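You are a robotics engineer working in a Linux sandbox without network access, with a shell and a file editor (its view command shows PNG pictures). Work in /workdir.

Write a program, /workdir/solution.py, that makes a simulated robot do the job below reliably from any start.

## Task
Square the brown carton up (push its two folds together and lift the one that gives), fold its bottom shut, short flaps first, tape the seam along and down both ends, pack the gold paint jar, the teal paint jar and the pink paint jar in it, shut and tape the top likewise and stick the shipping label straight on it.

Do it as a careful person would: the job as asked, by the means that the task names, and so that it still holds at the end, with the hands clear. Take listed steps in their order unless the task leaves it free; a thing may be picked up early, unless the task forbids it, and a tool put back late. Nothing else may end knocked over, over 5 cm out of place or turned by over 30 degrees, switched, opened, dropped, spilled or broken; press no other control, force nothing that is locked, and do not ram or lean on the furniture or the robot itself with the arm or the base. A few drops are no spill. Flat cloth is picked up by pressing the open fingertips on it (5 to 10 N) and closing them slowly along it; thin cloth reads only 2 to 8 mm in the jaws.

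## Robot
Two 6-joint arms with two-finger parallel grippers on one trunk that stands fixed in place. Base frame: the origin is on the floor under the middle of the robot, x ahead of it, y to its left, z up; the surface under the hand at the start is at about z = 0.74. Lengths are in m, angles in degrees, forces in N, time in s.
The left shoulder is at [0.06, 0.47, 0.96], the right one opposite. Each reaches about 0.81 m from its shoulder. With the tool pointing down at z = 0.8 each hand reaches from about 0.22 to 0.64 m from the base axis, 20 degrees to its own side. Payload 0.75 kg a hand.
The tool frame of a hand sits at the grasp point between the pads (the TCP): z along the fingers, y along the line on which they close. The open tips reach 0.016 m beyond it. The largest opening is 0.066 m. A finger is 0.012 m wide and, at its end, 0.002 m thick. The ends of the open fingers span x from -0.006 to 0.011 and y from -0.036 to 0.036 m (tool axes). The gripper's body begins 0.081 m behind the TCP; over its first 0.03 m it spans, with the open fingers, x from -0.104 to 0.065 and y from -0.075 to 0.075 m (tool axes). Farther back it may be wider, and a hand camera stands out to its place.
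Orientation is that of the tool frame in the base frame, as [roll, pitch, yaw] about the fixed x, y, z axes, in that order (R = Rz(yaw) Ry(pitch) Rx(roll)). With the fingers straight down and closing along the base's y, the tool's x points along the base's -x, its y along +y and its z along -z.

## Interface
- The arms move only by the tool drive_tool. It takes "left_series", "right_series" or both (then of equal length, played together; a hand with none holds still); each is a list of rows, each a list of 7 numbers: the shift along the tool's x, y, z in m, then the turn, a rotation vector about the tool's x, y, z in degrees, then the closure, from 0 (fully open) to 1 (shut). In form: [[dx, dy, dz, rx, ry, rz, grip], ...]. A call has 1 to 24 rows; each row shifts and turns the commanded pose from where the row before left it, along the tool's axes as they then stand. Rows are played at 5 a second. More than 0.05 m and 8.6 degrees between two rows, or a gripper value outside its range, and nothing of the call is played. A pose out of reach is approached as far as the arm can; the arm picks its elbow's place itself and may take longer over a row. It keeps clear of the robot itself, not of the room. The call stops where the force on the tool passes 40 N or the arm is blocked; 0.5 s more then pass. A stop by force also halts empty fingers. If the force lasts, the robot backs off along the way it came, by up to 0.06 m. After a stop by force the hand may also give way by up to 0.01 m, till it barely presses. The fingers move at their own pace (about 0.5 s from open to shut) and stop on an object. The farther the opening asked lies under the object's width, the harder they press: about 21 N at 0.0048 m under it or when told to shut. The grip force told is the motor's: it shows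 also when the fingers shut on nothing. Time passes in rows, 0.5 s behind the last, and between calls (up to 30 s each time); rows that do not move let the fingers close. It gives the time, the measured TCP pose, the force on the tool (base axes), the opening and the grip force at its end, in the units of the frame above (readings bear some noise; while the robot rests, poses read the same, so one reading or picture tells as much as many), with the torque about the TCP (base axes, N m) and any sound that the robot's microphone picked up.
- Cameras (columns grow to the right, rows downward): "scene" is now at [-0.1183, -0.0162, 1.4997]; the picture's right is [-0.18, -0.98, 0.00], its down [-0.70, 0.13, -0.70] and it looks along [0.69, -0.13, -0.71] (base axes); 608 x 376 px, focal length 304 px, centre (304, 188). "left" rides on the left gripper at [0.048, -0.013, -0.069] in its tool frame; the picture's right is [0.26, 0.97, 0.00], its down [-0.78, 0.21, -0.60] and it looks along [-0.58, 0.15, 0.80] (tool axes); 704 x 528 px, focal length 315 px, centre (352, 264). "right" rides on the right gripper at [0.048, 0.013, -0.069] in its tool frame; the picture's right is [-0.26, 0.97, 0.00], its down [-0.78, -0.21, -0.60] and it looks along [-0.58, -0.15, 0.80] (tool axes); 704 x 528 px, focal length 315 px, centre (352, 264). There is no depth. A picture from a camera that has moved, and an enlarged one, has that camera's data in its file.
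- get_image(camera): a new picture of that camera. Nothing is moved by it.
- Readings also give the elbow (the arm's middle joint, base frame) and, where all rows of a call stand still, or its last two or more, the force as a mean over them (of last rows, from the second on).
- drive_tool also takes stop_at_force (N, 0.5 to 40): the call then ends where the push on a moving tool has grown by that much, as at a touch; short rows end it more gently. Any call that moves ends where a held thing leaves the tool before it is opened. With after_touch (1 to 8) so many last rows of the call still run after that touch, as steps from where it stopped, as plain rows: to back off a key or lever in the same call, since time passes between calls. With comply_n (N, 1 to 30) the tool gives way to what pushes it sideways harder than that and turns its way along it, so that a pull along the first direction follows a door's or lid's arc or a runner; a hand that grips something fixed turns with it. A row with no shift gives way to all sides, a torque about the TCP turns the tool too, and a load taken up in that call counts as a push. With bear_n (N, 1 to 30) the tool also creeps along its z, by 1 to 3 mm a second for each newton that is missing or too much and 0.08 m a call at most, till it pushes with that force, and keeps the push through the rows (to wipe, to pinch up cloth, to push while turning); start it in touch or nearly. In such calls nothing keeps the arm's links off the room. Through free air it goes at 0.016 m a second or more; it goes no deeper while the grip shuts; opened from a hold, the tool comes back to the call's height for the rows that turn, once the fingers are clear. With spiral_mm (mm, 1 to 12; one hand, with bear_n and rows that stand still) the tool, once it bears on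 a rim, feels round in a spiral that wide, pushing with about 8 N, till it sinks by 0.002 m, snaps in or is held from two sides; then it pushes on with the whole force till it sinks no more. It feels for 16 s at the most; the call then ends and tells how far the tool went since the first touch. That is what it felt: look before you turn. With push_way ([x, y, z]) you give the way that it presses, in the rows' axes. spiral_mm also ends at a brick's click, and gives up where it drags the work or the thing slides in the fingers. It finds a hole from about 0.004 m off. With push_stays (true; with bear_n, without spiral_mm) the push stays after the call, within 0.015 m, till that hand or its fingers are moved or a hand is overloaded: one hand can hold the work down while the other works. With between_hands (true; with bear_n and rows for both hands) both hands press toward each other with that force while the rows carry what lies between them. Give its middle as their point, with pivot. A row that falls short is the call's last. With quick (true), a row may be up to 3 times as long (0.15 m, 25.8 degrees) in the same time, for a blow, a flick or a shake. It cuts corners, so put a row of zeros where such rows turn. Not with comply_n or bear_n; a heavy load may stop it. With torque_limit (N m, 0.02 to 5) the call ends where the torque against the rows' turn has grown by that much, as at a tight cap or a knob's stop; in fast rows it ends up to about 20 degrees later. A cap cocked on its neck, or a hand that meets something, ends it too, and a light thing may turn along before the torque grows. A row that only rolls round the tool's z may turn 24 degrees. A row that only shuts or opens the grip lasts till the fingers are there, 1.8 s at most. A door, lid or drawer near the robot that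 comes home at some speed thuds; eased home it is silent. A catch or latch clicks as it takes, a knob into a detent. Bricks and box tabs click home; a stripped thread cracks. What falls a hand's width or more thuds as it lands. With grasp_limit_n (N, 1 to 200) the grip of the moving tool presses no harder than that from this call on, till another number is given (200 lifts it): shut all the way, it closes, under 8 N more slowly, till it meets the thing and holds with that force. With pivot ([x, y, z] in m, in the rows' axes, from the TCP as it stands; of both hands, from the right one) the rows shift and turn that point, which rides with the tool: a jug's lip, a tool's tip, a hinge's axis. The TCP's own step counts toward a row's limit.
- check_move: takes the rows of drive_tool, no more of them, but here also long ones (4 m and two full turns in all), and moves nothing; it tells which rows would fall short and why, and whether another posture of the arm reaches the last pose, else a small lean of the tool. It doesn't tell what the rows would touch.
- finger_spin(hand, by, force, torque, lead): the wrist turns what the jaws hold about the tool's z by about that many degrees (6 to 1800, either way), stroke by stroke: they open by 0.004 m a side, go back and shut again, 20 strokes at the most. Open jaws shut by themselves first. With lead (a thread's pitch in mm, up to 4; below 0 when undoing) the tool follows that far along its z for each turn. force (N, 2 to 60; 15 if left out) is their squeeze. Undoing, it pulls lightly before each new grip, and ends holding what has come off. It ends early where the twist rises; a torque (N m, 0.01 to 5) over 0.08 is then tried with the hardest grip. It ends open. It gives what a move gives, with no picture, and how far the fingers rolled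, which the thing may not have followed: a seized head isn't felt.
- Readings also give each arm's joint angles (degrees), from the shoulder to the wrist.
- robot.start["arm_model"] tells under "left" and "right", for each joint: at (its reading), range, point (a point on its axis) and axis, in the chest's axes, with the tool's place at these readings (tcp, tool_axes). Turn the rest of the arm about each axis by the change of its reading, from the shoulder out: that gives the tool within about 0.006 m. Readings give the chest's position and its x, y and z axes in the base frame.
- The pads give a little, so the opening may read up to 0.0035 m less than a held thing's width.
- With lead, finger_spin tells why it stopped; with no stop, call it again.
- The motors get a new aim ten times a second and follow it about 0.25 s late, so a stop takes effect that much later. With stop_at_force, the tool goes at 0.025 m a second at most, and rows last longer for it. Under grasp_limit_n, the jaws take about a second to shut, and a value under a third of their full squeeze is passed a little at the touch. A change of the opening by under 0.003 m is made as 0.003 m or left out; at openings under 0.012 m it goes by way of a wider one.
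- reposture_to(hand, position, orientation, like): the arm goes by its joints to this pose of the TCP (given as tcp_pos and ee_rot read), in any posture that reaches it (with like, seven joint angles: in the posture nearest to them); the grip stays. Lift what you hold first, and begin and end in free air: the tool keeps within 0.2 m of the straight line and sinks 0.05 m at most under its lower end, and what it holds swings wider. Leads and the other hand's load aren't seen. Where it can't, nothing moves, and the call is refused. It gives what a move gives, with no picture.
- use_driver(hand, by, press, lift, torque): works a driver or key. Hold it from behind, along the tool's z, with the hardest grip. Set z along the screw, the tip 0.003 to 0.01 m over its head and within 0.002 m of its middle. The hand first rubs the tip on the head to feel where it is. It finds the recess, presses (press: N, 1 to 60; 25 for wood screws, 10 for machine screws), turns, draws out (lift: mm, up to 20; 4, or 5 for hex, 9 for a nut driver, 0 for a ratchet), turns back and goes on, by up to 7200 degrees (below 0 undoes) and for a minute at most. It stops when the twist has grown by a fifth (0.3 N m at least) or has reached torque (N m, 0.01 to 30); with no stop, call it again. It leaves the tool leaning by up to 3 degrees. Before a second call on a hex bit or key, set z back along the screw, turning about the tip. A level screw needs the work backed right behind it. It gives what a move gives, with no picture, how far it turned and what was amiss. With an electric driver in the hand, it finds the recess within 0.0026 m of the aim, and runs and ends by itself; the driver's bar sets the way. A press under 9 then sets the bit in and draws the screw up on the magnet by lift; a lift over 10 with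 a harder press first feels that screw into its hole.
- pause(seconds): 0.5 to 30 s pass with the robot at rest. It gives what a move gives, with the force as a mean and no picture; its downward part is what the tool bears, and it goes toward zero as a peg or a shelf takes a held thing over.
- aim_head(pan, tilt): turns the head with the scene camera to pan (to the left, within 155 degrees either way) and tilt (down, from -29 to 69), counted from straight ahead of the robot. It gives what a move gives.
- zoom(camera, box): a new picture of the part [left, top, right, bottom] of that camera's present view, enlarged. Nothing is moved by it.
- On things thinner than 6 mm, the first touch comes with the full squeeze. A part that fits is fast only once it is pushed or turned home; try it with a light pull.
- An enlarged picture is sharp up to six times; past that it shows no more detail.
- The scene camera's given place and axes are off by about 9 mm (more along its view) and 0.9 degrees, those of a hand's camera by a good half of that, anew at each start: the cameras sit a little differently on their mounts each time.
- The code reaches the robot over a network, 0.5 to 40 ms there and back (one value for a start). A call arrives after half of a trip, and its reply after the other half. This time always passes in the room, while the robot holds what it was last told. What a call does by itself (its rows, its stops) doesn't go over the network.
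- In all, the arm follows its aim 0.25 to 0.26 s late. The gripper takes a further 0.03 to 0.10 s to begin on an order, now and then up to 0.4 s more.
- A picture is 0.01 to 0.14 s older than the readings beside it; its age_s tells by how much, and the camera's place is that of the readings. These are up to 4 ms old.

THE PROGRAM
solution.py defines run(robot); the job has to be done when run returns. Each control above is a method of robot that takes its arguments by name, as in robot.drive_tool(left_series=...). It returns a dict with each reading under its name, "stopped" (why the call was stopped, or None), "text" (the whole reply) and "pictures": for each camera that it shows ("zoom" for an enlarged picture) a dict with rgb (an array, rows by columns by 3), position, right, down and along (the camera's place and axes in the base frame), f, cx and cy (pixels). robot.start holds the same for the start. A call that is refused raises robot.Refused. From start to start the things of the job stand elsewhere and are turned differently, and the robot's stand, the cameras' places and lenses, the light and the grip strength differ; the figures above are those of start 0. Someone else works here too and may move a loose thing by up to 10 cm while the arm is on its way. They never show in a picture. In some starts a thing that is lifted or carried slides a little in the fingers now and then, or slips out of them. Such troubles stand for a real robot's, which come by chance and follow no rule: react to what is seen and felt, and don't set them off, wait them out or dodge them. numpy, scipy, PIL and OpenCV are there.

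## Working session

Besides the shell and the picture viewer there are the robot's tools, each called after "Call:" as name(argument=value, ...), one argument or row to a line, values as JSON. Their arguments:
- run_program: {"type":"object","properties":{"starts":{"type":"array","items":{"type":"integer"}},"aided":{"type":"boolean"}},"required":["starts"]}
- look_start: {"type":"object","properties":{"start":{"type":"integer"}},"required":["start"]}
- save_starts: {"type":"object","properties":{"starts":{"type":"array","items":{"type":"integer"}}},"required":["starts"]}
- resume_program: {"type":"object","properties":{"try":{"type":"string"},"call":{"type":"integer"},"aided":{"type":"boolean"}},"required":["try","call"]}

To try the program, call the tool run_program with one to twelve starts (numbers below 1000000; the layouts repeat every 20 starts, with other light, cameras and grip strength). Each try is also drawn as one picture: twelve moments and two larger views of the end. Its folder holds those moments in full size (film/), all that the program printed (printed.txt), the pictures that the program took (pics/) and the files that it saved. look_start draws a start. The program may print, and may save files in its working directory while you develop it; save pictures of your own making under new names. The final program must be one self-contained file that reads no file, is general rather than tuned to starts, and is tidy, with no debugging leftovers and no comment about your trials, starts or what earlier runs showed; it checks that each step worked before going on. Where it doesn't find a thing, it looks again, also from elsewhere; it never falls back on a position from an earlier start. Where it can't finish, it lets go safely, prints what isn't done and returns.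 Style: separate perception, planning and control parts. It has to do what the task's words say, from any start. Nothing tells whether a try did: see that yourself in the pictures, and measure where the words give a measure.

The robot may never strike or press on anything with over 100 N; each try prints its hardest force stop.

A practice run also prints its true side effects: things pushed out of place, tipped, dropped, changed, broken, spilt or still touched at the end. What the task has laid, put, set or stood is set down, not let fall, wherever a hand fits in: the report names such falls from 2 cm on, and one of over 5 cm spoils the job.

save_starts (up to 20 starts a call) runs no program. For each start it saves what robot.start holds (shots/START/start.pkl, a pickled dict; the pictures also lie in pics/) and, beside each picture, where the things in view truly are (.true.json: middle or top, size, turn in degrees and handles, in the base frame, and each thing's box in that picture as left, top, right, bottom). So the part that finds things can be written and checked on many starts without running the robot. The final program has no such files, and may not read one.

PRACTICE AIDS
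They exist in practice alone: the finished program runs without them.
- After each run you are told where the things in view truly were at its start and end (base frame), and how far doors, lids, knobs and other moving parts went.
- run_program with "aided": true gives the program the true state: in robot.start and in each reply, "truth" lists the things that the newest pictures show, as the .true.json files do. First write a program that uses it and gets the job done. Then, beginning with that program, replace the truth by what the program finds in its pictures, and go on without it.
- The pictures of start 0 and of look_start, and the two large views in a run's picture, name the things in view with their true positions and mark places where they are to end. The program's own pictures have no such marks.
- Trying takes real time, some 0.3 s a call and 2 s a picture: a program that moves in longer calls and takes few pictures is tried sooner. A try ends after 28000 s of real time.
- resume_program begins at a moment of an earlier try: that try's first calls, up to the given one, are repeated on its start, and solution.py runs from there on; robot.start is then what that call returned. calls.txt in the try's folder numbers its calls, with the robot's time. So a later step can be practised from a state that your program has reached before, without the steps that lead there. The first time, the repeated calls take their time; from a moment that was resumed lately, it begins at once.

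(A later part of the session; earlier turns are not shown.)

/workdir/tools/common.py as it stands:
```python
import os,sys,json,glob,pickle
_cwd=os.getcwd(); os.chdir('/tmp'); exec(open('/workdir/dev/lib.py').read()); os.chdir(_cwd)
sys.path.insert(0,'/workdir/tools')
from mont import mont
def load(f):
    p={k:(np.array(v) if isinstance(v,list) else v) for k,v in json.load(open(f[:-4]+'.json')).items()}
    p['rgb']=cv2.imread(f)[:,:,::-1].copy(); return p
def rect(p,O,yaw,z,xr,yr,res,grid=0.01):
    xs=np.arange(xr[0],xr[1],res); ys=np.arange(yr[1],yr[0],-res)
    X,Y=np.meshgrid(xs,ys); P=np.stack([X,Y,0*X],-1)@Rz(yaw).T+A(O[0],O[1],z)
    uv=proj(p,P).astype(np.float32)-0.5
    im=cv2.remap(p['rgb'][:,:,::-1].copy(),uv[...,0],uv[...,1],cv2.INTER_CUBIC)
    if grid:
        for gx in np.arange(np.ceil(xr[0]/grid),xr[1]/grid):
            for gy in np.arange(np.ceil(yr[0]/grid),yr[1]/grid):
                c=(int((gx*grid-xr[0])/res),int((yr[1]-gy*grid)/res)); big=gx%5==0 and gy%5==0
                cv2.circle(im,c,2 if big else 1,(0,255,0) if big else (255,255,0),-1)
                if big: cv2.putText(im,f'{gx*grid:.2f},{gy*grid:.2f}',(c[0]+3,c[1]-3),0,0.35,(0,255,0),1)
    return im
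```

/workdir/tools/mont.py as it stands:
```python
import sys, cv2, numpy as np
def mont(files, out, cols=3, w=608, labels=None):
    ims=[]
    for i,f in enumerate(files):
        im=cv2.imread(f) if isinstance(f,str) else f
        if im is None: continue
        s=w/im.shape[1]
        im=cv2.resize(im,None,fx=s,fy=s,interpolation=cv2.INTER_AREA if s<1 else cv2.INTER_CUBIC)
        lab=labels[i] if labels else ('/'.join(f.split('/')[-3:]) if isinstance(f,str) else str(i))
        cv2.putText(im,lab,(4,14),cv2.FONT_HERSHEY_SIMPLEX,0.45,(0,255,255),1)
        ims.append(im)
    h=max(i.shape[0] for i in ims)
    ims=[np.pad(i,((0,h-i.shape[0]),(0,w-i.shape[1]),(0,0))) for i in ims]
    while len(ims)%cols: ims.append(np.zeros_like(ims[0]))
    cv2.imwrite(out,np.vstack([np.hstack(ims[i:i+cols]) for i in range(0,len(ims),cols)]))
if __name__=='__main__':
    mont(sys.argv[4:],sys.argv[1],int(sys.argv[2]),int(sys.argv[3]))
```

```bash
cd /workdir; wc dev/common.py; cat dev/common.py
```

```text
  335  1441 25502 dev/common.py
TABLE=0.74
DOWN=axes((0,0,-1),y=(0,1,0))
def flat_frame(d):
    t=d.spy.T['brown carton']; return Pose((*t['centre'][:2],TABLE),rz(t['yaw']+90))
def lean(side,tilt): return axes((0,-side*sin(tilt),-cos(tilt)),x=(-1,0,0))
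def feel_table(c,poses):
    z={}
    for dz in (.004,0,-.004,-.008,-.012,-.016,-.02):
        W={h:P.shifted(0,0,dz) for h,P in poses.items() if h not in z}
        if not W: break
        c.move(**W,step=.005)
        for h in W:
            if c.pose(h).p[2]-c.want(h).p[2]>.0032: z[h]=c.pose(h).p[2]-poses[h].p[2]
    return z
def aimed(azimuth,tilt): return rz(azimuth)@ry(-tilt)@DOWN
def move_jar(d,name,xy,hand='left',az=None,tilt=0):
    c=d.c; p=np.array(d.spy.T[name+' paint jar']['centre']); p[2]=.785; q=vec(*xy,.786)
    a=lambda p:atan(*(p-shoulder(hand))[1::-1]) if az is None else az
    P,Q=Pose(p,aimed(a(p),tilt)),Pose(q,aimed(a(q),tilt))
    c.move(**{hand:[OPEN,P.shifted(0,0,.09),P,SHUT,P.shifted(0,0,.09),Q.shifted(0,0,.09),Q,OPEN,Q.shifted(0,0,.1)]})
    log('jar',name,d.spy.T[name+' paint jar'])
def truth_carton(d,fresh=True):
    """carton frame K (u to the left wall, v front->back, w bottom->top), fold angle"""
    T={n[13:]:t for n,t in (d.spy.fresh if fresh else d.spy.T).items() if n.startswith('brown carton') and 'inside' not in n}
    th=[t['now'] if n!='back wall' else 180-t['now'] for n,t in T.items() if n.endswith('wall')]; th=th[0] if th else d.v.get('theta',90)
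    s=.15*vec(-cos(th),sin(th),0); n=vec(sin(th),cos(th),0); h=.00175
    mid={'front':-s/2-(0,h,0),'back':s/2+(0,h,0),'left':vec(.11,0,0)+h*n,'right':vec(-.11,0,0)-h*n}; a=[]; b=[]
    for name,t in T.items():
        w=name.split()
        if not w: a.append(mid['front']); b.append(t['centre'])
        elif w[-1]=='wall': a.append(mid[w[0]]); b.append(t['centre'])
        elif w[-1]=='flap': a.append(mid[w[0]]+vec(0,0,(.048 if w[0] in('front','back') else .044)*(1 if w[1]=='top' else -1))); b.append(t['pivot'])
    a,b=np.array(a),np.array(b); R=Rotation.align_vectors(b-b.mean(0),a-a.mean(0))[0].as_matrix(); K=Pose(b.mean(0)-R@a.mean(0),R)
    d.v['theta']=th
    return K,th,np.abs(K@a-b).max()
def show(d,tag=''):
    K,th,res=truth_carton(d); d.spy.carton(f'{tag} K={K.p} u={np.round(K.R[:,0],2)} w={np.round(K.R[:,2],2)} res={res:.4f} |'); return K
def fresh_dev(robot,shut=HANDS,aim=(-5,50)):
    d=Dev(robot)
    for h in shut: d.c.arms[h].grip=SHUT
    d.aim(*aim); return d
def go(c,hand,pose,path=()):
    log('rooms',hand,[round(joint_room(hand,pose,*path,flipped=f)) for f in (False,True)],np.round(posture_for(hand,pose,*path))); c.reposture(hand,pose,*path)
def hug(d,K,K2,half,squeeze=.008,beta=42,top=.16,centre=(0,0,0),axis=0,tag='hug'):
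    """carry the carton from K to K2 between the open fingertips"""
    c=d.c; a=np.eye(3)[axis]*np.sign(K.R[1,axis]); dirn=unit(-K.R[2]-K2.R[2]); dirn=unit(dirn-a*(a@dirn))
    def hand(h,C,gap,up=0):
        s=SIDE[h]; R=axes(-s*a*cos(beta)+dirn*sin(beta),x=dirn+s*a)
        return (C@Pose(vec(*centre)+s*a*(half+gap)-R@(-.006,0,.016),R)).shifted(0,0,up)
    mid=[K.toward(K2,t) for t in np.linspace(0,1,7)]
    path=[K.shifted(0,0,.02)]+[Pose((*P.p[:2],TABLE+.02+np.abs(P.R[2])@(.1135,.0785,.123)),P.R) for P in mid[1:-1]]+[K2.shifted(0,0,.02),K2]
    for h in HANDS: go(c,h,hand(h,K,.04,.1),[hand(h,C,0) for C in path])
    show(d,'above'); c.move(**{h:[OPEN,hand(h,K,.04)] for h in HANDS}); show(d,'gap 40'); c.move(**{h:hand(h,K,.015) for h in HANDS}); c.settle(*HANDS); show(d,'gap 15'); d.zoom(K.p,.25)
    for g in (0,-squeeze/2,-squeeze):
        c.move(**{h:hand(h,K,g) for h in HANDS},step=.005); show(d,f'{tag} gap {g}')
    d.zoom(K.p,.25)
    for i,C in enumerate(path):
        c.move(**{h:hand(h,C,-squeeze) for h in HANDS},step=.012,swing=5); K_=show(d,f'{tag} {i}'); log('      off',np.round((K_.p-C.p)*1000),np.round(turn_of(K_.R@C.R.T)))
        if norm(turn_of(K_.R@C.R.T))>25: d.zoom(K.p,.25); raise Trouble('lost')
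    c.move(**{h:[hand(h,K2,0),hand(h,K2,.04)] for h in HANDS},step=.008); show(d,f'RES {tag} released')
    c.move(**{h:hand(h,K2,.05,.12) for h in HANDS})
def flap_grip(h,C,back=0,out=0,phi=42,end=-1,deep=.018):
    """pinch on the short flap at the carton's end (-1 bottom), coming from the side that is up while it lies"""
    sg=np.sign(C.R[1,0]); side=sg*SIDE[h]; z=vec(0,-sin(phi),-end*cos(phi))
    return C@Pose((side*.1117,0,end*.044),turn((0,end*side*out,0)))@Pose(vec(0,0,end*(.075-deep))-back*z,axes(z,y=(sg,0,0)))
def park(c,h):
    p=c.want(h)
    c.move(**{h:Pose((*p.p[:2],max(p.p[2],1.02)),p.R)}); c.reposture(h,Pose((.33,SIDE[h]*.3,1.05),DOWN))
def tumble_pinch(d,K,K2,out=25):
    c=d.c
    mid=[K.toward(K2,t) for t in np.linspace(0,1,7)]
    path=[Pose((*P.p[:2],TABLE+.024+np.abs(P.R[2])@(.1135,.0785,.123)),P.R) for P in mid[1:]]+[K2.shifted(0,0,.008)]
    for h in HANDS: go(c,h,flap_grip(h,K,.08,8),[flap_grip(h,C,0,out) for C in [K]+path])
    c.move(**{h:[OPEN,flap_grip(h,K,.04,8)] for h in HANDS}); c.settle(*HANDS)
    c.move(**{h:flap_grip(h,K,0,8) for h in HANDS},step=.01); show(d,'in')
    c.move(**{h:[closure(.02),flap_grip(h,K,0,out)] for h in HANDS},step=.006); show(d,'splayed')
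    c.move(left=SHUT,right=SHUT); show(d,'shut')
    for i,C in enumerate(path):
        c.move(**{h:flap_grip(h,C,0,out) for h in HANDS},step=.012,swing=5); K_=show(d,f'tumble {i}'); log('      off',np.round((K_.p-C.p)*1000),np.round(turn_of(K_.R@C.R.T)))
        if norm(turn_of(K_.R@C.R.T))>25: d.zoom(K.p,.25); raise Trouble('lost')
    d.zoom(K2.p,.25)
    c.move(left=OPEN,right=OPEN); show(d,'RES open')
    c.move(**{h:[flap_grip(h,K2,0,10),flap_grip(h,K2,.06,10)] for h in HANDS},step=.015)
def rim_frame(K,end=-1,near=0):
    """origin: middle of the rim, x along the seam (the way nearest to the azimuth given), z up"""
    x=K.R[:,0]*np.sign(K.R[:,0]@rz(near)[:,0]); return Pose(K@(0,0,end*.048),axes(end*K.R[:,2],x=x))
def long_grip(h,U,out=0,back=0,along=0,phi=0,deep=.02,shear=0,tilt=None):
    s=SIDE[h]; z=vec(sin(phi),0,-cos(phi)); tilt=out if tilt is None else tilt
    edge=Pose((along+s*.075*sin(shear),s*(.075*cos(shear)+.0017),0),rx(-s*out))@Pose((0,0,.075),rx(-s*(tilt-out)))
    return U@edge@Pose(vec(0,0,-deep)-back*z,axes(z,y=(0,1,0)))
def take_long(d,h,U,out,tilt,path=(),**k):
    c=d.c; G=lambda o,back=0:long_grip(h,U,o,back,tilt=tilt,**k)
    go(c,h,G(out,.065),path); c.move(**{h:[OPEN,G(out,.045)]}); c.settle(h); c.move(**{h:[G(out),SHUT]},step=.01); show(d,f'{h} pinched w={c.opening(h)}')
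def shear_of(d,U):
    K,th,_=truth_carton(d); return (th-90)*np.sign(K.R[:,0]@U.R[:,0])*np.sign(K.R[:,1]@U.R[:,1])
def short_tip(U,e,a,r,y=.025,tilt=15,h='right',up=0):
    s=SIDE[h]; R=axes((.33,-s*sin(tilt),-cos(tilt)),y=(0,1,0)); t=.0035+.006*abs(cos(min(a,90)))
    return U@tip_at((e*(.11-r*sin(a)+t*cos(a)),-s*y,-.004+r*cos(a)+t*sin(a)+up),R)
def end_frame(V,e,shear=0):
    """frame on the hinge of a short flap: y outward, z up; V: rim frame whose y is normal to the short walls"""
    return V@Pose((e*.11*sin(shear),e*(.11*cos(shear)+.0017),-.004),np.eye(3) if e>0 else rz(180))
def wall_frame(d,end=-1):
    K,th,_=truth_carton(d); n=K.R@vec(sin(th),cos(th),0); n*=np.sign(n[1]); u=K.R[:,0]*np.sign(K.R[:,0]@n)
    V=Pose(K@(0,0,end*.048),axes(UP,y=n)); return V,atan(u@V.R[:,0],u@V.R[:,1])
def edge_grip(E,e,out=0,back=0,tilt=None,deep=.02):
    tilt=out if tilt is None else tilt
    return E@Pose((0,0,0),rx(-out))@Pose((0,0,.075),rx(out-tilt))@Pose((0,0,back-deep),axes(-UP,y=(0,e,0)))
def push_tip(E,e,a,r,tilt=25,up=0):
    R=axes((0,-sin(tilt),-cos(tilt)),x=(0,-1,0)); t=.0035+.006*cos(min(a,90))
    return E@Pose(vec(0,-.0017-r*sin(a)+t*cos(a),r*cos(a)+t*sin(a)+up)-R@(0,0,.016),R)
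def side_frame(U,s): return U@Pose((0,s*.0767,0),np.eye(3) if s>0 else rz(180))
def crimp_pose(E,e,y,z,tilt=12,v=.018):
    """E: hinge frame (y outward); the D405 side (+x of the rim frame) is raised"""
    R=axes((e*sin(tilt),0,-cos(tilt)),y=(0,e,0)); return E@tip_at((e*v,y,z),R)
def hold_pose(U,u,z,tilt=35,v=0):
    return tip_at(U@(u,v,z),aimed(U.yaw-35,tilt))
GRIP_IN_GUN=Pose((-.2015,.0315,-.008),axes((sin(30),0,-cos(30)),y=(0,1,0)))
def gun_frame(d):
    g=d.spy.T['red tape gun']; return Pose(g['centre'],rz(g['yaw']))@Pose((.1415,-.0505,0))
G0=np.column_stack([(0,0,-1),(1,0,0),(0,-1,0)])
def gun_at(U,u,z,lean,v=0): return U@Pose((u,v,z),ry(-lean)@G0)@GRIP_IN_GUN
def show_gun(d,U):
    g=d.spy.fresh.get('red tape gun'); log('      gun',g and {k:v for k,v in g.items() if k not in('name','box')})
def eased(h,P,limit=.585):
    tip=P@FINGERTIP; axis=unit(np.cross(-P.R[:,2],shoulder(h)-tip))
    for t in range(0,50):
        Q=tip_at(tip,turn(t*axis)@P.R)
        if norm(Q@(0,0,-HAND)-shoulder(h))<limit: break
    return Q

def gun_hover(P): return Pose(P.p+(0,0,.06),P.R@ry(-7)) if (P.R@ry(-7))[2,2]>P.R[2,2] else Pose(P.p+(0,0,.06),P.R@ry(7))
def take_gun(d):
    c=d.c; d.aim(-55,50); P=gun_frame(d)@GRIP_IN_GUN; d.v['P']=(P.p,P.R); H=gun_hover(P)
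    go(c,'right',P.shifted(0,0,.22)); c.move(right=OPEN); go(c,'right',H,[P]); c.move(right=H.toward(P,.15)); c.settle('right'); c.move(right=[P,SHUT,SHUT],step=.015)
    c.move(right=H.shifted(0,0,.02),step=.02); show_gun(d,None); c.glide('right',P.shifted(0,0,.25)); show_gun(d,None); log(c.reading['right_joint angles'])
def gun_tell(d,tag):
    show(d,tag); g=d.spy.fresh.get('red tape gun'); log('   >>',[t for n,t in d.spy.fresh.items() if 'tape' in n and 'gun' not in n], g and [g[k] for k in('centre','yaw','tilt','handles')])
PITCH=35
GRIP_IN_GUN=Pose((-.197,.0315,-.006),axes((sin(PITCH),0,-cos(PITCH)),y=(0,-1,0)))
def gun_plan(G):
    p=G@GRIP_IN_GUN.p; az=atan(*(p-shoulder('right'))[1::-1]); yaw=max(G.yaw,az+16)
    def at(a,dyaw=0,up=0):
        R=rz(yaw+dyaw)@ry(a); foot=R@(vec(.012,.0315,-.029)-GRIP_IN_GUN.p)
        return Pose((*p[:2],TABLE-foot[2]+up),R@GRIP_IN_GUN.R)
    down=[at(0,up=.065),at(0)]
    rise=[at(a,a*.5,-.002) for a in (10,20,30,40,50,58)]
    return down,rise,[at(58,29,.1)]+[at(58,t,.16) for t in (60,90,120,150)]
def take_gun(d):
    c=d.c; d.aim(-55,50); G=gun_frame(d); d.v['G']=(G.p,G.R); down,rise,spin=gun_plan(G)
    go(c,'right',Pose(down[0].p+(0,0,.16),aimed(0,10))); c.move(right=OPEN); c.glide('right',down[0].shifted(0,0,.04),*down,*rise); log('   >>',c.reading['right_joint angles'])
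    c.move(right=down[0].toward(down[1],.15)); c.settle('right'); c.move(right=[down[1],SHUT,SHUT],step=.015); gun_tell(d,'gripped'); d.zoom(G.p-(.12,0,0),.2)
    c.move(right=rise[:3],step=.015); gun_tell(d,'30'); c.move(right=rise[3:],step=.015); gun_tell(d,'58'); d.zoom(G.p-(.12,0,-.05),.2)
    c.move(right=spin,step=.025,swing=7); gun_tell(d,'spun')
def gun_tell(d,tag):
    g=d.spy.fresh.get('red tape gun')
    if not g: return log('   >>',tag,'no gun')
    Gm=d.c.pose('right')@GRIP_IN_GUN.inverse(); I=Gm.inverse(); a,b=I@g['centre'],I@g['handles'][0]; e=a-b
    log('   >>',tag,'gun in hand: handle off',np.round((b-(-.2345,.0335,0))*1000),'pitch',round(atan(-e[2],e[0]),1),'pry',round(atan(e[1],e[0])-10.4,1))

def true_grip(d):
    g=d.spy.fresh['red tape gun']; Gm=d.c.pose('right')@GRIP_IN_GUN.inverse(); I=Gm.inverse(); a,b=I@g['centre'],I@g['handles'][0]; e=a-b
    R=ry(atan(-e[2],e[0]))@rz(atan(e[1],norm(e[::2]))-10); return Pose((a+b)/2-R@(-.188,.042,0),R).inverse()@GRIP_IN_GUN
def gun_at(U,u,z,lean,v=0,grip=GRIP_IN_GUN,yaw=0): return U@Pose((u,v,z),rz(yaw)@ry(-lean)@G0)@grip
def roller_true(d,U):
    if 'red tape gun' not in d.spy.fresh: return
    G=U.inverse()@d.c.pose('right')@true_grip(d).inverse(); n=G.R[:,0]; return f"roller {np.round(G.p*1000)} lean {atan(n[0],-n[2]):.0f} side {atan(n[1],norm(n[::2])):.0f}"
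def grip_at(p,x=-.197,z=-.006): return Pose((x,.0315,z),axes((sin(p),0,-cos(p)),y=(0,-1,0)))
GRIP_IN_GUN=grip_at(61)
def gun_plan(G):
    g=grip_at(35); p=G@g.p; az=atan(*(p-shoulder('right'))[1::-1]); yaw=max(G.yaw,az+16)
    def at(a,dyaw=0,up=0,tool=None):
        R=rz(yaw+dyaw)@ry(a); foot=R@(vec(.012,.0315,-.029)-g.p)
        return Pose((*p[:2],TABLE-foot[2]+up),rz(yaw+dyaw)@ry(a-26 if tool is None else tool)@g.R)
    return [at(0,up=.065,tool=0),at(0,tool=0)],[at(a,a*.5,tool=0) for a in (10,20,30,34)],[at(50,35,.05),at(65,70,.1),at(65,100,.14),at(65,130,.14)]
def take_gun(d):
    c=d.c; d.aim(-55,50); G=gun_frame(d); d.v['G']=(G.p,G.R); down,rise,spin=gun_plan(G); d.aim(-25,50)
    go(c,'right',Pose(down[0].p+(0,0,.16),aimed(0,10))); c.move(right=OPEN); c.glide('right',down[0].shifted(0,0,.04),*down,*rise)
    c.move(right=down[0].toward(down[1],.15)); c.settle('right'); c.move(right=[down[1],SHUT,SHUT],step=.015); c.move(right=[SHUT,SHUT],grasp_limit_n=9); gun_tell(d,'gripped')
    c.move(right=rise[:2],step=.015); gun_tell(d,'20'); c.move(right=rise[2:],step=.015); gun_tell(d,'34'); d.zoom(G.p-(.12,0,-.07),.2)
    c.move(right=[SHUT,SHUT],grasp_limit_n=200); c.move(right=spin,step=.025,swing=7); gun_tell(d,'spun')
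def fold_longs(d,U,u0=-.045):
    c=d.c; RL=aimed(U.yaw-12,32)
    def L(a,r=.052,up=0):
        t=.0035+.002*cos(min(a,90))+(.075-r)*.4*max(0,cos(min(a*1.6,90)))
        return tip_at(side_frame(U@Pose((u0,0,0)),1)@(0,-.0017-r*sin(a)+t*cos(a),r*cos(a)+t*sin(a)+up),RL)
    def T(a,r=.045,tilt=45,u=u0+.016,**k): return flap_tip(side_frame(U@Pose((u,0,0)),-1),a,r,tilt=tilt,**k)
    go(c,'left',L(-30,.07,up=.03),[L(90)]); go(c,'right',T(-30,.07,up=.03),[T(90)])
    c.move(left=[SHUT,L(-22,.055)],right=[SHUT,T(-25,.055)]); c.settle(*HANDS)
    lead=lambda P,a:P.shifted(U.R@vec(0,-.008*cos(a),-.005*sin(a)))
    for As in ((0,15,30,45,60),(75,90)):
        c.move(left=[lead(L(a),a) for a in As],right=[T(a) for a in As],step=.006); show(d,f'flap {As}')
    c.move(left=L(90,up=-.008),right=T(90,up=-.012),step=.006); show(d,'pressed')
    H=lambda v,z,u=u0:tip_at(U@(u,v,z),RL)
    c.move(left=[closure(.02),H(.018,-.004),closure(.04),H(.008,-.004),closure(.05),H(0,-.004)],step=.006); show(d,'left over seam')
    c.move(left=Pose((*c.pose('left').p[:2],H(0,-.013).p[2]),RL),step=.006); d.zoom(U.p,.22)
    c.move(right=[T(90,up=.01),T(30,.07,up=.03),T(0,.1,up=.06)]); return show(d,'RES left holds')

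def flap_tip(E,a,r,tilt=45,up=0):
    """closed fingers, closing axis upright, behind the flap"""
    R=axes((0,-sin(tilt),-cos(tilt)),x=(1,0,0)); t=.0035+.002*cos(min(a,90))
    return E@tip_at(vec(0,-.0017-r*sin(a)+t*cos(a),r*cos(a)+t*sin(a)+up),R)
def gun_plan(G,x0=-.22,p1=72):
    g=grip_at(35,x0); p=G@g.p; az=atan(*(p-shoulder('right'))[1::-1]); yaw=max(G.yaw,az+16)
    def at(a,dyaw=0,up=0):
        R=rz(yaw+dyaw)@ry(a); foot=R@(vec(.012,.0315,-.029)-g.p)
        return Pose((*p[:2],TABLE-foot[2]+up),rz(yaw+dyaw)@ry(max(0,a-(p1-35)))@g.R)
    return [at(0,up=.065),at(0)],[at(a,a*.5) for a in (10,20,30,p1-35)],[at(50,25,-.004),at(58,29,-.004)],[at(65,45,.05),at(70,70,.08),at(70,100,.1),at(70,130,.1)]
def take_gun(d,x0=-.22,p1=72):
    c=d.c; d.aim(-55,50); G=gun_frame(d); d.v['G']=(G.p,G.R); down,rise,stand,spin=gun_plan(G,x0,p1); d.aim(-30,50)
    go(c,'right',Pose(down[0].p+(0,0,.16),aimed(0,10))); c.move(right=OPEN); c.glide('right',down[0].shifted(0,0,.04),*down,*rise,*stand)
    c.move(right=down[0].toward(down[1],.15)); c.settle('right'); c.move(right=[down[1],SHUT,SHUT],step=.015); c.move(right=[SHUT,SHUT],grasp_limit_n=9); gun_tell(d,'gripped')
    c.move(right=rise[:2],step=.015); gun_tell(d,'20'); c.move(right=rise[2:],step=.015); gun_tell(d,'pivoted'); d.zoom(G.p-(.12,0,-.07),.2)
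    c.move(right=[SHUT,SHUT],grasp_limit_n=200); c.move(right=stand,step=.015); gun_tell(d,'stands'); c.move(right=spin,step=.025,swing=7); gun_tell(d,'spun')
GRIP_IN_GUN=grip_at(49)
def fold_longs(d,U,u0=-.045):
    c=d.c; RL=eased('left',tip_at(U@(u0,0,-.013),aimed(U.yaw-22,30)),.575).R
    def L(a,r=.052,up=0):
        t=.0035+.002*cos(min(a,90))+(.075-r)*.4*max(0,cos(min(a*1.6,90)))
        return tip_at(side_frame(U@Pose((u0,0,0)),1)@(0,-.0017-r*sin(a)+t*cos(a),r*cos(a)+t*sin(a)+up),RL)
    def T(a,r=.045,tilt=45,u=u0+.016,**k): return flap_tip(side_frame(U@Pose((u,0,0)),-1),a,r,tilt=tilt,**k)
    go(c,'left',L(-30,.07,up=.03),[L(90)]); go(c,'right',T(-30,.07,up=.03),[T(90)])
    c.move(left=[SHUT,L(-22,.055)],right=[SHUT,T(-25,.055)]); c.settle(*HANDS)
    lead=lambda P,a:P.shifted(U.R@vec(0,-.008*cos(a),-.005*sin(a)))
    for As in ((0,15,30,45,60),(75,90)):
        c.move(left=[lead(L(a),a) for a in As],right=[T(a) for a in As],step=.006); show(d,f'flap {As}')
    c.move(left=L(90,up=-.008),right=T(90,up=-.012),step=.006); show(d,'pressed')
    H=lambda v,z,u=u0:tip_at(U@(u,v,z),RL)
    c.move(left=[closure(.02),H(.018,-.004),closure(.04),H(.008,-.004),closure(.05),H(0,-.004)],step=.006); show(d,'left over seam')
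    c.move(left=Pose((*c.pose('left').p[:2],H(0,-.013).p[2]),RL),step=.006); d.zoom(U.p,.22)
    c.move(right=[T(90,up=.01),T(30,.07,up=.03),T(0,.1,up=.06)]); return show(d,'RES left holds')
def gun_plan(G):
    g=grip_at(35); p=G@g.p; az=atan(*(p-shoulder('right'))[1::-1]); yaw=max(G.yaw,az+16)
    def at(a,dyaw=0,up=0,tool=None):
        R=rz(yaw+dyaw)@ry(a); foot=R@(vec(.012,.0315,-.029)-g.p)
        return Pose((*p[:2],TABLE-foot[2]+up),rz(yaw+dyaw)@ry(a-26 if tool is None else tool)@g.R)
    return [at(0,up=.065,tool=0),at(0,tool=0)],[at(a,a*.5,tool=0) for a in (10,20,30,34)],[at(50,35,.05),at(65,70,.1),at(65,100,.14),at(65,130,.14)]
def gun_back(d):
    c=d.c; G=Pose(*d.v['G']); down,rise,spin=gun_plan(G); way=spin[::-1]+[rise[-1],down[1].shifted(0,0,.07)]
    c.glide('right',way[0],*way[1:],down[1]); c.move(right=way[1:],step=.025,swing=7); d.aim(-55,50); gun_tell(d,'over place')
    c.move(right=down[1].shifted(0,0,.002),step=.008); d.zoom(G.p-(.12,0,0),.2); log('   >>',d.spy.fresh.get('red tape gun')); c.move(right=[OPEN,down[0],down[0].shifted(0,0,.1)],step=.015); log('   >>',d.spy.fresh.get('red tape gun'),G@(-.1415,.0505,0),G.yaw)
def hug_pose(h,C,a,dirn,half,gap,beta=42,centre=(0,0,0)):
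    s=SIDE[h]; R=axes(-s*a*cos(beta)+dirn*sin(beta),x=-(dirn+s*a)*HUGX)
    return C@Pose(vec(*centre)+s*a*(half+gap)-R@(.011 if HUGX>0 else -.006,0,.016),R)
HUGX=-1
def hug(d,K,K2,squeeze=.008,beta=42,centre=(0,0,0),tag='hug',opening=.066,dirn=None):
    c=d.c; a=vec(1,0,0)*np.sign(K.R[1,0]); dirn=unit(-K.R[2]-K2.R[2]) if dirn is None else dirn; dirn=unit(dirn-a*(a@dirn))
    hand=lambda h,C,gap,up=0:hug_pose(h,C,a,dirn,.1135,gap,beta,centre).shifted(0,0,up)
    corners=np.array([(0,v,w) for v in(-.08,.08) for w in(-.052,.123)])
    on=lambda P,up:Pose((*P.p[:2],TABLE+up-(corners@P.R[2]).min()),P.R)
    path=[on(K.toward(K2,t),.022) for t in np.linspace(0,1,7)]+[on(K2,.006)]
    for h in HANDS: go(c,h,hand(h,K,.04,.08),[hand(h,C,0) for C in path])
    c.move(**{h:[closure(opening),hand(h,K,.04),hand(h,K,.018)] for h in HANDS}); c.settle(*HANDS); show(d,'gap 18')
    for g in (0,-squeeze):
        c.move(**{h:hand(h,K,g) for h in HANDS},step=.005); show(d,f'{tag} gap {g}')
    d.zoom(K.p,.25)
    for i,C in enumerate(path):
        c.move(**{h:hand(h,C,-squeeze) for h in HANDS},step=.012,swing=5)
        if not c.reading['text']: continue
        K_=show(d,f'{tag} {i}'); log('   >>   off',np.round((K_.p-C.p)*1000),np.round(turn_of(K_.R@C.R.T)))
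        if norm(turn_of(K_.R@C.R.T))>25: d.zoom(K.p,.25); raise Trouble('lost')
    d.zoom(K.p,.25); c.move(**{h:[hand(h,C,0),hand(h,C,.04)] for h in HANDS},step=.008); show(d,f'RES {tag} released')
    c.move(**{h:hand(h,C,.05,.1) for h in HANDS}); return on(K2,0)
def jar_axes(U,sign,tilt): return U.R@axes((0,sign*sin(tilt),-cos(tilt)),x=(0,-sign,0))
def pack(d,name,sign,tilt,spots,az=0):
    c=d.c; K=show(d,name); U=rim_frame(K,end=1,near=-90); R=jar_axes(U,sign,tilt); p=np.array(d.spy.T[name+' paint jar']['centre']); p[2]=.801
    P=Pose(p,rz(az)@R); at=lambda uv,z:Pose((*(U@(*uv,0))[:2],z),R)
    go(c,'left',P.shifted(0,0,.12),[P,P.shifted(0,0,.2),at(spots[0],1.0),at(spots[-1],.81)]); c.move(left=[OPEN,P.shifted(0,0,.04)]); c.settle('left'); c.move(left=[P,SHUT,SHUT],step=.015); log('   >> width',c.opening('left'))
    c.move(left=[P.shifted(0,0,.2),at(spots[0],1.0)]); c.settle('left'); d.pic('left')
    def tell(tag):
        j=d.spy.fresh.get(name+' paint jar'); log('   >>',tag,j and (np.round((U.inverse()@j['centre'])*1000),j['centre'][2],j['tilt']))
    tell('over'); c.move(left=at(spots[0],.84),step=.02); tell('in'); c.move(left=[at(s,.815) for s in spots],step=.006); tell('there'); show(d); d.zoom(U.p,.2)
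    c.move(left=at(spots[-1],.803),step=.004); tell('down'); c.move(left=[closure(.058),at(spots[-1],.84),at(spots[0],.86),at(spots[0],.96)],step=.015); tell('released')
def v_frame(U): return U@Pose((0,0,0),rz(90))
def carry(d,U,U2,lift=.004):
    c=d.c; G=lambda h,U,out,back=0,tilt=None:edge_grip(end_frame(v_frame(U),SIDE[h]),SIDE[h],out,back,tilt)
    way=[U.toward(U2,t) for t in np.linspace(0,1,5)]
    for h in HANDS: go(c,h,G(h,U,2,.06,10),[G(h,W,10) for W in way])
    c.move(**{h:[OPEN,G(h,U,2,.045,10)] for h in HANDS}); c.settle(*HANDS); c.move(**{h:[G(h,U,2,0,10),SHUT] for h in HANDS},step=.01); show(d,'pinched')
    c.move(**{h:[G(h,W.shifted(0,0,lift),8) for W in way]+[G(h,U2,4)] for h in HANDS},step=.012,swing=4); show(d,'carried')
    c.move(**{h:[OPEN,G(h,U2,4,.06,12)] for h in HANDS},step=.012); return show(d,'RES released')
def shorts(d,U):
    c=d.c; V=v_frame(U); T=lambda h,a,r=.052,**k:push_tip(end_frame(V,SIDE[h]),SIDE[h],a,r,**k)
    for h in HANDS: go(c,h,T(h,-30,.07,up=.04),[T(h,95)])
    c.move(**{h:[closure(.05),T(h,-25,.06)] for h in HANDS}); c.settle(*HANDS)
    c.move(**{h:[T(h,a) for a in (-5,15,30,45,60,75,90,97)] for h in HANDS},step=.008); show(d,'pushed')
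    c.move(**{h:[T(h,a) for a in (80,60,40)]+[T(h,20,.06,up=.05)] for h in HANDS},step=.012); show(d,'RES back')
    C=lambda h,y,z:crimp_pose(end_frame(V,SIDE[h]),SIDE[h],y,z)
    for h in HANDS: go(c,h,C(h,-.014,.075),[C(h,0,-.025)])
    c.move(**{h:[OPEN,C(h,-.014,.055)] for h in HANDS}); c.settle(*HANDS)
    c.move(**{h:C(h,-.016,-.025) for h in HANDS},step=.008); show(d,'down'); d.zoom(V.p,.22)
    c.move(**{h:[closure(.04),C(h,-.008,-.025),closure(.025),C(h,-.004,-.025),SHUT] for h in HANDS},step=.008); show(d,f'shut {c.opening("left")} {c.opening("right")}')
    c.move(**{h:[closure(.03),C(h,-.01,-.025),OPEN,C(h,-.016,-.025),C(h,-.016,.02),C(h,-.016,.09)] for h in HANDS},step=.008); K=show(d,'RES up'); d.zoom(V.p,.22); return K
def jars_tell(d,U):
    for n in ('pink','teal','gold'): j=d.spy.T[n+' paint jar']; log('   >>',n,np.round((U.inverse()@j['centre'])*1000),j['tilt'])
def crimp_pose(E,e,y,z,tilt=12,v=.018):
    return E@tip_at((-v,y,z),axes((-sin(tilt),0,-cos(tilt)),x=(1,0,0)))
def flap_tip(E,a,r,tilt=45,up=0):
    """closed fingers, closing axis upright, behind the flap"""
    R=rz(28)@axes((0,-sin(tilt-4),-cos(tilt-4)),x=(1,0,0)); t=.0035+.004*cos(min(a,90))
    return E@tip_at(vec(0,-.0017-r*sin(a)+t*cos(a),r*cos(a)+t*sin(a)+up),R)
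def take_gun(d):
    c=d.c; d.aim(-55,50); G=gun_frame(d); d.v.setdefault('G',(G.p,G.R)); down,rise,spin=gun_plan(G); d.aim(-25,50)
    go(c,'right',Pose(down[0].p+(0,0,.16),aimed(0,10))); c.move(right=OPEN); c.glide('right',down[0].shifted(0,0,.04),*down,*rise)
    c.move(right=down[0].toward(down[1],.15)); c.settle('right'); c.move(right=[down[1],SHUT,SHUT],step=.015)
    c.move(right=rise,step=.015); gun_tell(d,'34'); c.move(right=spin,step=.025,swing=7); gun_tell(d,'spun')
def tape(d,U):
    c=d.c; real=c.reading['text']; g=grip_at(49)
    def tell(n,tag): log('   >>',tag,roller_true(d,U),c.opening('right'),c.sounds[n:]); return len(c.sounds)-n
    def to(*pts,step=.005,z=None,**k):
        n=len(c.sounds); c.move(right=[gun_at(U,*p,grip=g) for p in pts],step=step,swing=3,**k)
        if z is not None: d.zoom(U@(z,0,.0),.14)
        return tell(n,np.round(pts[-1],3))
    c.glide('right',gun_at(U,.17,.03,-10,grip=g),gun_at(U,.15,-.02,-30,grip=g)); d.aim(-15,45); c.settle('right')
    if real: g=true_grip(d); log('   >> grip',np.round(g.p,4),np.round(turn_of(grip_at(49).R.T@g.R)))
    to((.15,-.025,-25),step=.02)
    for u in (.125,.116,.110,.104,.098,.092,.086):
        if to((u,-.025,-25)): break
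    d.pic('left'); to((u,-.01,-25),(.125,0,-25),(.125,.035,-20),(.11,.035,-5),(.105,.035,8),step=.01)
    if real: g=true_grip(d); log('   >> grip',np.round(g.p,4),np.round(turn_of(grip_at(49).R.T@g.R)))
    to((.1,.025,8),(.1,-.004,8)); to((.045,-.004,8))
    RS=U.R@rx(-45)@aimed(0,10); S=lambda z,u=.0,v=.05:tip_at(U@(u,v,z),RS)
    L=c.want('left'); c.move(left=[L.shifted(0,0,.03),SHUT,S(.04,-.04,.08),S(.025,0,.08)],step=.015); show(d,'left up')
    to((-.03,-.004,8)); c.move(left=[S(.02),S(-.010)],step=.006); show(d,'left down')
    to((-.095,-.004,8),z=-.04); show(d)
    to((-.1,.025,8),(-.12,.028,25),(-.138,.025,50),(-.135,.015,68),(-.125,-.004,68),step=.008)
    for u,z,l in ((-.105,.0,70),(-.095,.006,72),(-.085,.012,74),(-.075,.018,76),(-.068,.022,77)):
        if to((u,z,l,(l-70)*.002)): break
    to((u,z-.02,l,(l-70)*.002),z=-.2)
    to((-.13,.0,68),(-.15,.04,40),(-.16,.06,15),step=.01); show(d); to((-.1,.1,0),(.06,.12,-10),step=.02,z=-.0)
    L=c.want('left'); c.move(left=[L.shifted(0,0,.03),L.shifted(0,.15,.1)])
def label_frame(d):
    t=d.spy.T['shipping label']; return Pose(t['centre'],rz(t['yaw']+90))
def label_grip(L,az=0,tilt=15,x=-.043,y=0,flip=1,back=0,up=0):
    R=rz(az)@ry(tilt)@axes((1,0,0),y=(0,0,flip)); return L@Pose(vec(x,y,up)-R@(.002,0,.016+back),R)
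def label_tell(d,tag): t=d.spy.fresh.get('shipping label'); log('   >>',tag,t and [t[k] for k in('centre','yaw','tilt','foot_top_z')],d.c.opening('left'))
```

```bash
cd /workdir; tail -62 runs/034_start10/solution.py | cut -c1-260; echo ------; tail -25 runs/049_start10/solution.py | cut -c1-260; echo -----; tail -18 runs/083_start10/solution.py | cut -c1-260; echo ----; tail -22 runs/084_start10/solution.py | cut -c1-260
```

```text
    T={n[13:]:t for n,t in (d.spy.fresh if fresh else d.spy.T).items() if n.startswith('brown carton') and 'inside' not in n}
    th=[t['now'] if n!='back wall' else 180-t['now'] for n,t in T.items() if n.endswith('wall')]; th=th[0] if th else d.v.get('theta',90)
    s=.15*vec(-cos(th),sin(th),0); n=vec(sin(th),cos(th),0); h=.00175
    mid={'front':-s/2-(0,h,0),'back':s/2+(0,h,0),'left':vec(.11,0,0)+h*n,'right':vec(-.11,0,0)-h*n}; a=[]; b=[]
    for name,t in T.items():
        w=name.split()
        if not w: a.append(mid['front']); b.append(t['centre'])
        elif w[-1]=='wall': a.append(mid[w[0]]); b.append(t['centre'])
        elif w[-1]=='flap': a.append(mid[w[0]]+vec(0,0,(.048 if w[0] in('front','back') else .044)*(1 if w[1]=='top' else -1))); b.append(t['pivot'])
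    a,b=np.array(a),np.array(b); R=Rotation.align_vectors(b-b.mean(0),a-a.mean(0))[0].as_matrix(); K=Pose(b.mean(0)-R@a.mean(0),R)
    d.v['theta']=th
    return K,th,np.abs(K@a-b).max()
def show(d,tag=''):
    K,th,res=truth_carton(d); d.spy.carton(f'{tag} K={K.p} u={np.round(K.R[:,0],2)} w={np.round(K.R[:,2],2)} res={res:.4f} |'); return K
def open_tube(d,tl=36,tr=33):
    c=d.c; F=flat_frame(d); RL,RR=lean(1,tl),lean(-1,tr); x0=-.005
    L=lambda y,z:F@tip_at((x0,y,z),RL); R=lambda y,z:F@tip_at((x0,y,z),RR)
    c.reposture('left',L(.128,.06)); c.reposture('right',R(-.278,.06))
    c.move(left=[SHUT,L(.128,.04),L(.128,.016)],right=[SHUT,R(-.278,.04),R(-.278,.016)])
    z=feel_table(c,{'left':L(.128,0.008),'right':R(-.278,0.008)}); zl,zr=z['left']+.008,z['right']+.008
    tips=lambda:[F.inverse()@(c.pose(h)@FINGERTIP)-(0,0,z) for h,z in (('left',zl),('right',zr))]
    span=lambda:norm(np.subtract(*tips()))
    push=lambda:-(F.R.T@c.reading['right_ft_force'])[1]
    def note(tag): a,b=tips(); d.spy.carton(f'{tag} L={a[1:]} R={b[1:]} dist={norm(a-b):.4f} push={push():.0f}')
    c.move(left=L(.128,zl+.001),right=R(-.278,zr+.008),step=.005)
    c.move(left=L(.11,zl-.0005),step=.005)
    bias=0; y=-.262
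    for h,limit in ((.007,22),(.0083,22),(.0058,22),(.0075,28),(.009,28),(.006,28)):
        for k in range(4):
            c.move(right=[R(y-.012,zr+h+bias+.004),R(y-.012,zr+h+bias)],step=.005)
            c.move(right=R(y+.006,zr+h+bias),step=.005); note(f'RES touch {h}')
            err=tips()[1][2]-h
            if abs(err)<.0005: break
            bias-=.7*err
        z0=zr+h+bias; flat=span(); yy=y+.01
        c.move(right=R(yy,z0+.015),step=.005)
        while push()<limit-2 and yy<y+.05:
            yy+=np.clip((limit-push())/2000,.002,.006); c.move(right=R(yy,z0+.015),step=.004); note('RES push')
        flat=span(); lead=yy-y
        arc=lambda th,push,inward=0:R(y+.15-(.15-inward)*cos(th)+push,z0+(.15-inward)*sin(th))
        c.move(right=[arc(14,lead-.001),arc(23,lead-.006)],step=.008); note(f'RES arc 23 gain={flat-span():.4f}')
        if flat-span()>.003: break
        c.move(right=[arc(14,lead-.006),arc(4,.004),R(y-.012,z0+.004)],step=.008); note('RES down')
    else: raise Trouble('no give')
    c.move(right=[arc(32,.5*lead),arc(45,.007),arc(58,.005,.002)],step=.008); note('arc 58')
    c.move(right=[arc(66,.003,.003),arc(74,.002,.003),arc(80,.002,.003)],step=.008); note('RES arc 80')
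    stop=lambda th,s,tilt:F@tip_at((x0,.1115-s*cos(th)+.002*sin(th),zl+s*sin(th)),lean(1,tilt))
    for s,t in ((.015,42),(.035,50),(.06,58)):
        c.move(left=stop(80,s,t),step=.006); note(f'RES slide {s}'); show(d)
    d.zoom(F@(0,0,.08),.25)
    both=lambda ths:c.move(left=[stop(t,.06,58) for t in ths],right=[arc(t,.002,.004) for t in ths],step=.008)
    for top,hold in ((115,0),(115,30),(128,0),(136,0)):
        for th in (92,104,top):
            both([th]); note(f'RES both {th}')
        if hold: c.call('pause',seconds=hold); note('RES held')
        if top==128: d.zoom(F@(0,0,.08),.25)
        both(list(np.arange(top-8,68,-8.))); note(f'RES back from {top}'); show(d)

def run(robot):
    d=Dev(robot,'/workdir/runs/026_start10/st_clear.pkl'); c=d.c
    d.aim(-5,50)
    open_tube(d); d.save('held')
------
    return E@Pose((0,0,0),rx(-out))@Pose((0,0,.075),rx(out-tilt))@Pose((0,0,back-deep),axes(-UP,y=(0,e,0)))
def push_tip(E,e,a,r,tilt=25,up=0):
    R=axes((0,-sin(tilt),-cos(tilt)),x=(0,-1,0)); t=.0035+.006*cos(min(a,90))
    return E@Pose(vec(0,-.0017-r*sin(a)+t*cos(a),r*cos(a)+t*sin(a)+up)-R@(0,0,.016),R)
def run(robot):
    d=Dev(robot,'/workdir/runs/042_start10/st_tumbled.pkl'); c=d.c
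    park(c,'left'); park(c,'right')
    K=show(d,'start'); V,sh=wall_frame(d); V2=Pose((.39,0,V.p[2])); log('shear',sh)
    G=lambda h,V,sh,out,back=0,tilt=None:edge_grip(end_frame(V,SIDE[h],sh),SIDE[h],out,back,tilt)
    for h in HANDS: go(c,h,G(h,V,sh,7,.06,12))
    c.move(**{h:[OPEN,G(h,V,sh,7,.045,12)] for h in HANDS}); c.settle(*HANDS); c.move(**{h:[G(h,V,sh,7,0,12),SHUT] for h in HANDS},step=.01); show(d,'pinched')
    c.move(**{h:G(h,V2,sh,12) for h in HANDS},step=.01); way=-np.sign(sh)
    for top in (50,):
        c.move(**{h:[G(h,V2,way*t,12) for t in np.linspace(0,top,5)] for h in HANDS},step=.01); show(d,f'shear {top}')
        c.move(**{h:[G(h,V2,way*t,12) for t in np.linspace(top,0,5)] for h in HANDS},step=.01); show(d,'back')
    c.move(**{h:[G(h,V2,0,0),OPEN,G(h,V2,0,0,.06,15)] for h in HANDS},step=.01); show(d,'RES released'); d.save('square')
    V,sh=wall_frame(d); log('shear',sh)
    T=lambda h,a,r=.052,**k:push_tip(end_frame(V,SIDE[h],sh),SIDE[h],a,r,**k)
    for h in HANDS: go(c,h,T(h,-30,.07,up=.05),[T(h,140)])
    c.move(**{h:[closure(.05),T(h,-25,.06)] for h in HANDS}); c.settle(*HANDS)
    for top in (95,140):
        for a in ((10,30,60) if top<100 else (110,125)): c.move(**{h:T(h,a) for h in HANDS},step=.008); show(d,f'flap {a}')
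        c.move(**{h:[T(h,a) for a in (top-15,top)] for h in HANDS},step=.008); show(d,f'flap {top}'); d.zoom(V.p,.22)
        c.move(**{h:[T(h,a) for a in np.arange(top-15,30,-15)] for h in HANDS},step=.008); show(d,f'RES back from {top}'); d.save(f'short{top}')
    c.move(**{h:T(h,0,.06,up=.06) for h in HANDS}); c.call('pause',seconds=10); show(d,'RES 10 s later'); d.zoom(V.p,.22); d.save('shorts')
-----
        if to((u,z,l,(l-70)*.002)): break
    to((u,z-.02,l,(l-70)*.002),z=-.2)
    to((-.13,.0,68),(-.15,.04,40),(-.16,.06,15),step=.01); show(d); to((-.1,.1,0),(.06,.12,-10),step=.02,z=-.0)
    L=c.want('left'); c.move(left=[L.shifted(0,0,.03),L.shifted(0,.15,.1)])
def label_frame(d):
    t=d.spy.T['shipping label']; return Pose(t['centre'],rz(t['yaw']+90))
def label_grip(L,az=0,tilt=15,x=-.043,y=0,flip=1,back=0,up=0):
    R=rz(az)@ry(tilt)@axes((1,0,0),y=(0,0,flip)); return L@Pose(vec(x,y,up)-R@(.002,0,.016+back),R)
def label_tell(d,tag): t=d.spy.fresh.get('shipping label'); log('   >>',tag,t and [t[k] for k in('centre','yaw','tilt','foot_top_z')],d.c.opening('left'))
def run(robot):
    d=Dev(robot,'/workdir/runs/082_start10/st_taped.pkl'); c=d.c; real=robot.start['text']
    d.aim(5,45); L=label_frame(d); G=lambda **k:label_grip(L,flip=1,x=-.04,**k)
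    go(c,'left',G(back=.06,up=.05),[G()]); c.move(left=[closure(.035),G(back=.04)]); c.settle('left'); d.pic('left')
    c.move(left=G(),step=.008); label_tell(d,'in'); d.zoom(L.p,.13); c.move(left=[SHUT,SHUT]); label_tell(d,'shut'); d.zoom(L.p,.13); d.save('pinched')
    for b,u in ((.0,.008),(.01,.015),(.03,.02),(.06,.03),(.11,.05)):
        c.move(left=G().shifted(L.R@vec(-b,0,u)),step=.005); label_tell(d,(b,u))
        if b in(.01,.06): d.zoom(L.p,.15)
    d.zoom(L.p-(.1,0,-.05),.15); d.pic('left'); d.save('label')
----
        if to((u,z,l,(l-70)*.002)): break
    to((u,z-.02,l,(l-70)*.002),z=-.2)
    to((-.13,.0,68),(-.15,.04,40),(-.16,.06,15),step=.01); show(d); to((-.1,.1,0),(.06,.12,-10),step=.02,z=-.0)
    L=c.want('left'); c.move(left=[L.shifted(0,0,.03),L.shifted(0,.15,.1)])
def label_frame(d):
    t=d.spy.T['shipping label']; return Pose(t['centre'],rz(t['yaw']+90))
def label_grip(L,az=0,tilt=15,x=-.043,y=0,flip=1,back=0,up=0):
    R=rz(az)@ry(tilt)@axes((1,0,0),y=(0,0,flip)); return L@Pose(vec(x,y,up)-R@(.002,0,.016+back),R)
def label_tell(d,tag): t=d.spy.fresh.get('shipping label'); log('   >>',tag,t and [t[k] for k in('centre','yaw','tilt','foot_top_z')],d.c.opening('left'))
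def run(robot):
    d=Dev(robot,'/workdir/runs/083_start10/st_label.pkl'); c=d.c; real=robot.start['text']
    d.aim(-10,48); K=show(d); U=rim_frame(K,end=1,near=-45); L=U@Pose((0,.031,.002)); G=lambda fwd,up,tilt=20:label_grip(L,flip=1,x=-.04+fwd,up=up,tilt=tilt)
    def tell(tag):
        t=d.spy.fresh.get('shipping label'); log('   >>',tag,t and (np.round(1000*(L.inverse()@t['centre'])),round(wrap(t['yaw']+90-L.yaw)),t['tilt'],t['foot_top_z']),c.opening('left'),c.sounds)
    c.move(left=c.want('left').shifted(0,0,.06)); c.glide('left',G(.015,.09,15),G(0,.004)); c.settle('left'); tell('over'); d.zoom(U.p,.2); d.save('over')
    for f,u in ((.014,.06),(.012,.05),(.008,.04),(.004,.028),(.001,.015),(0,.005)):
        c.move(left=G(f,u,20-u*80),step=.005); tell((f,u))
    d.zoom(U.p,.16); d.save('laid')
    P=lambda u,v,z:tip_at(L@(u,v,z),U.R@rz(135)@aimed(0,25))
    go(c,'right',P(.035,0,.05)); c.move(right=[SHUT,P(.035,0,.015)]); c.move(right=P(.035,0,-.006),step=.005); tell('pressed'); d.zoom(U.p,.16)
    c.move(left=closure(.012)); tell('opened'); c.move(left=G(-.012,.008),step=.004); tell('back 12'); c.move(left=G(-.04,.012),step=.005); tell('back 40'); d.zoom(U.p,.16)
    c.move(left=[G(-.08,.05),G(-.1,.12)]); c.move(right=[P(0,0,-.006),P(-.05,0,-.006)],step=.008); tell('wiped'); c.move(right=P(-.05,-.05,.1)); park(c,'right'); tell('end'); d.zoom(U.p,.16)
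```

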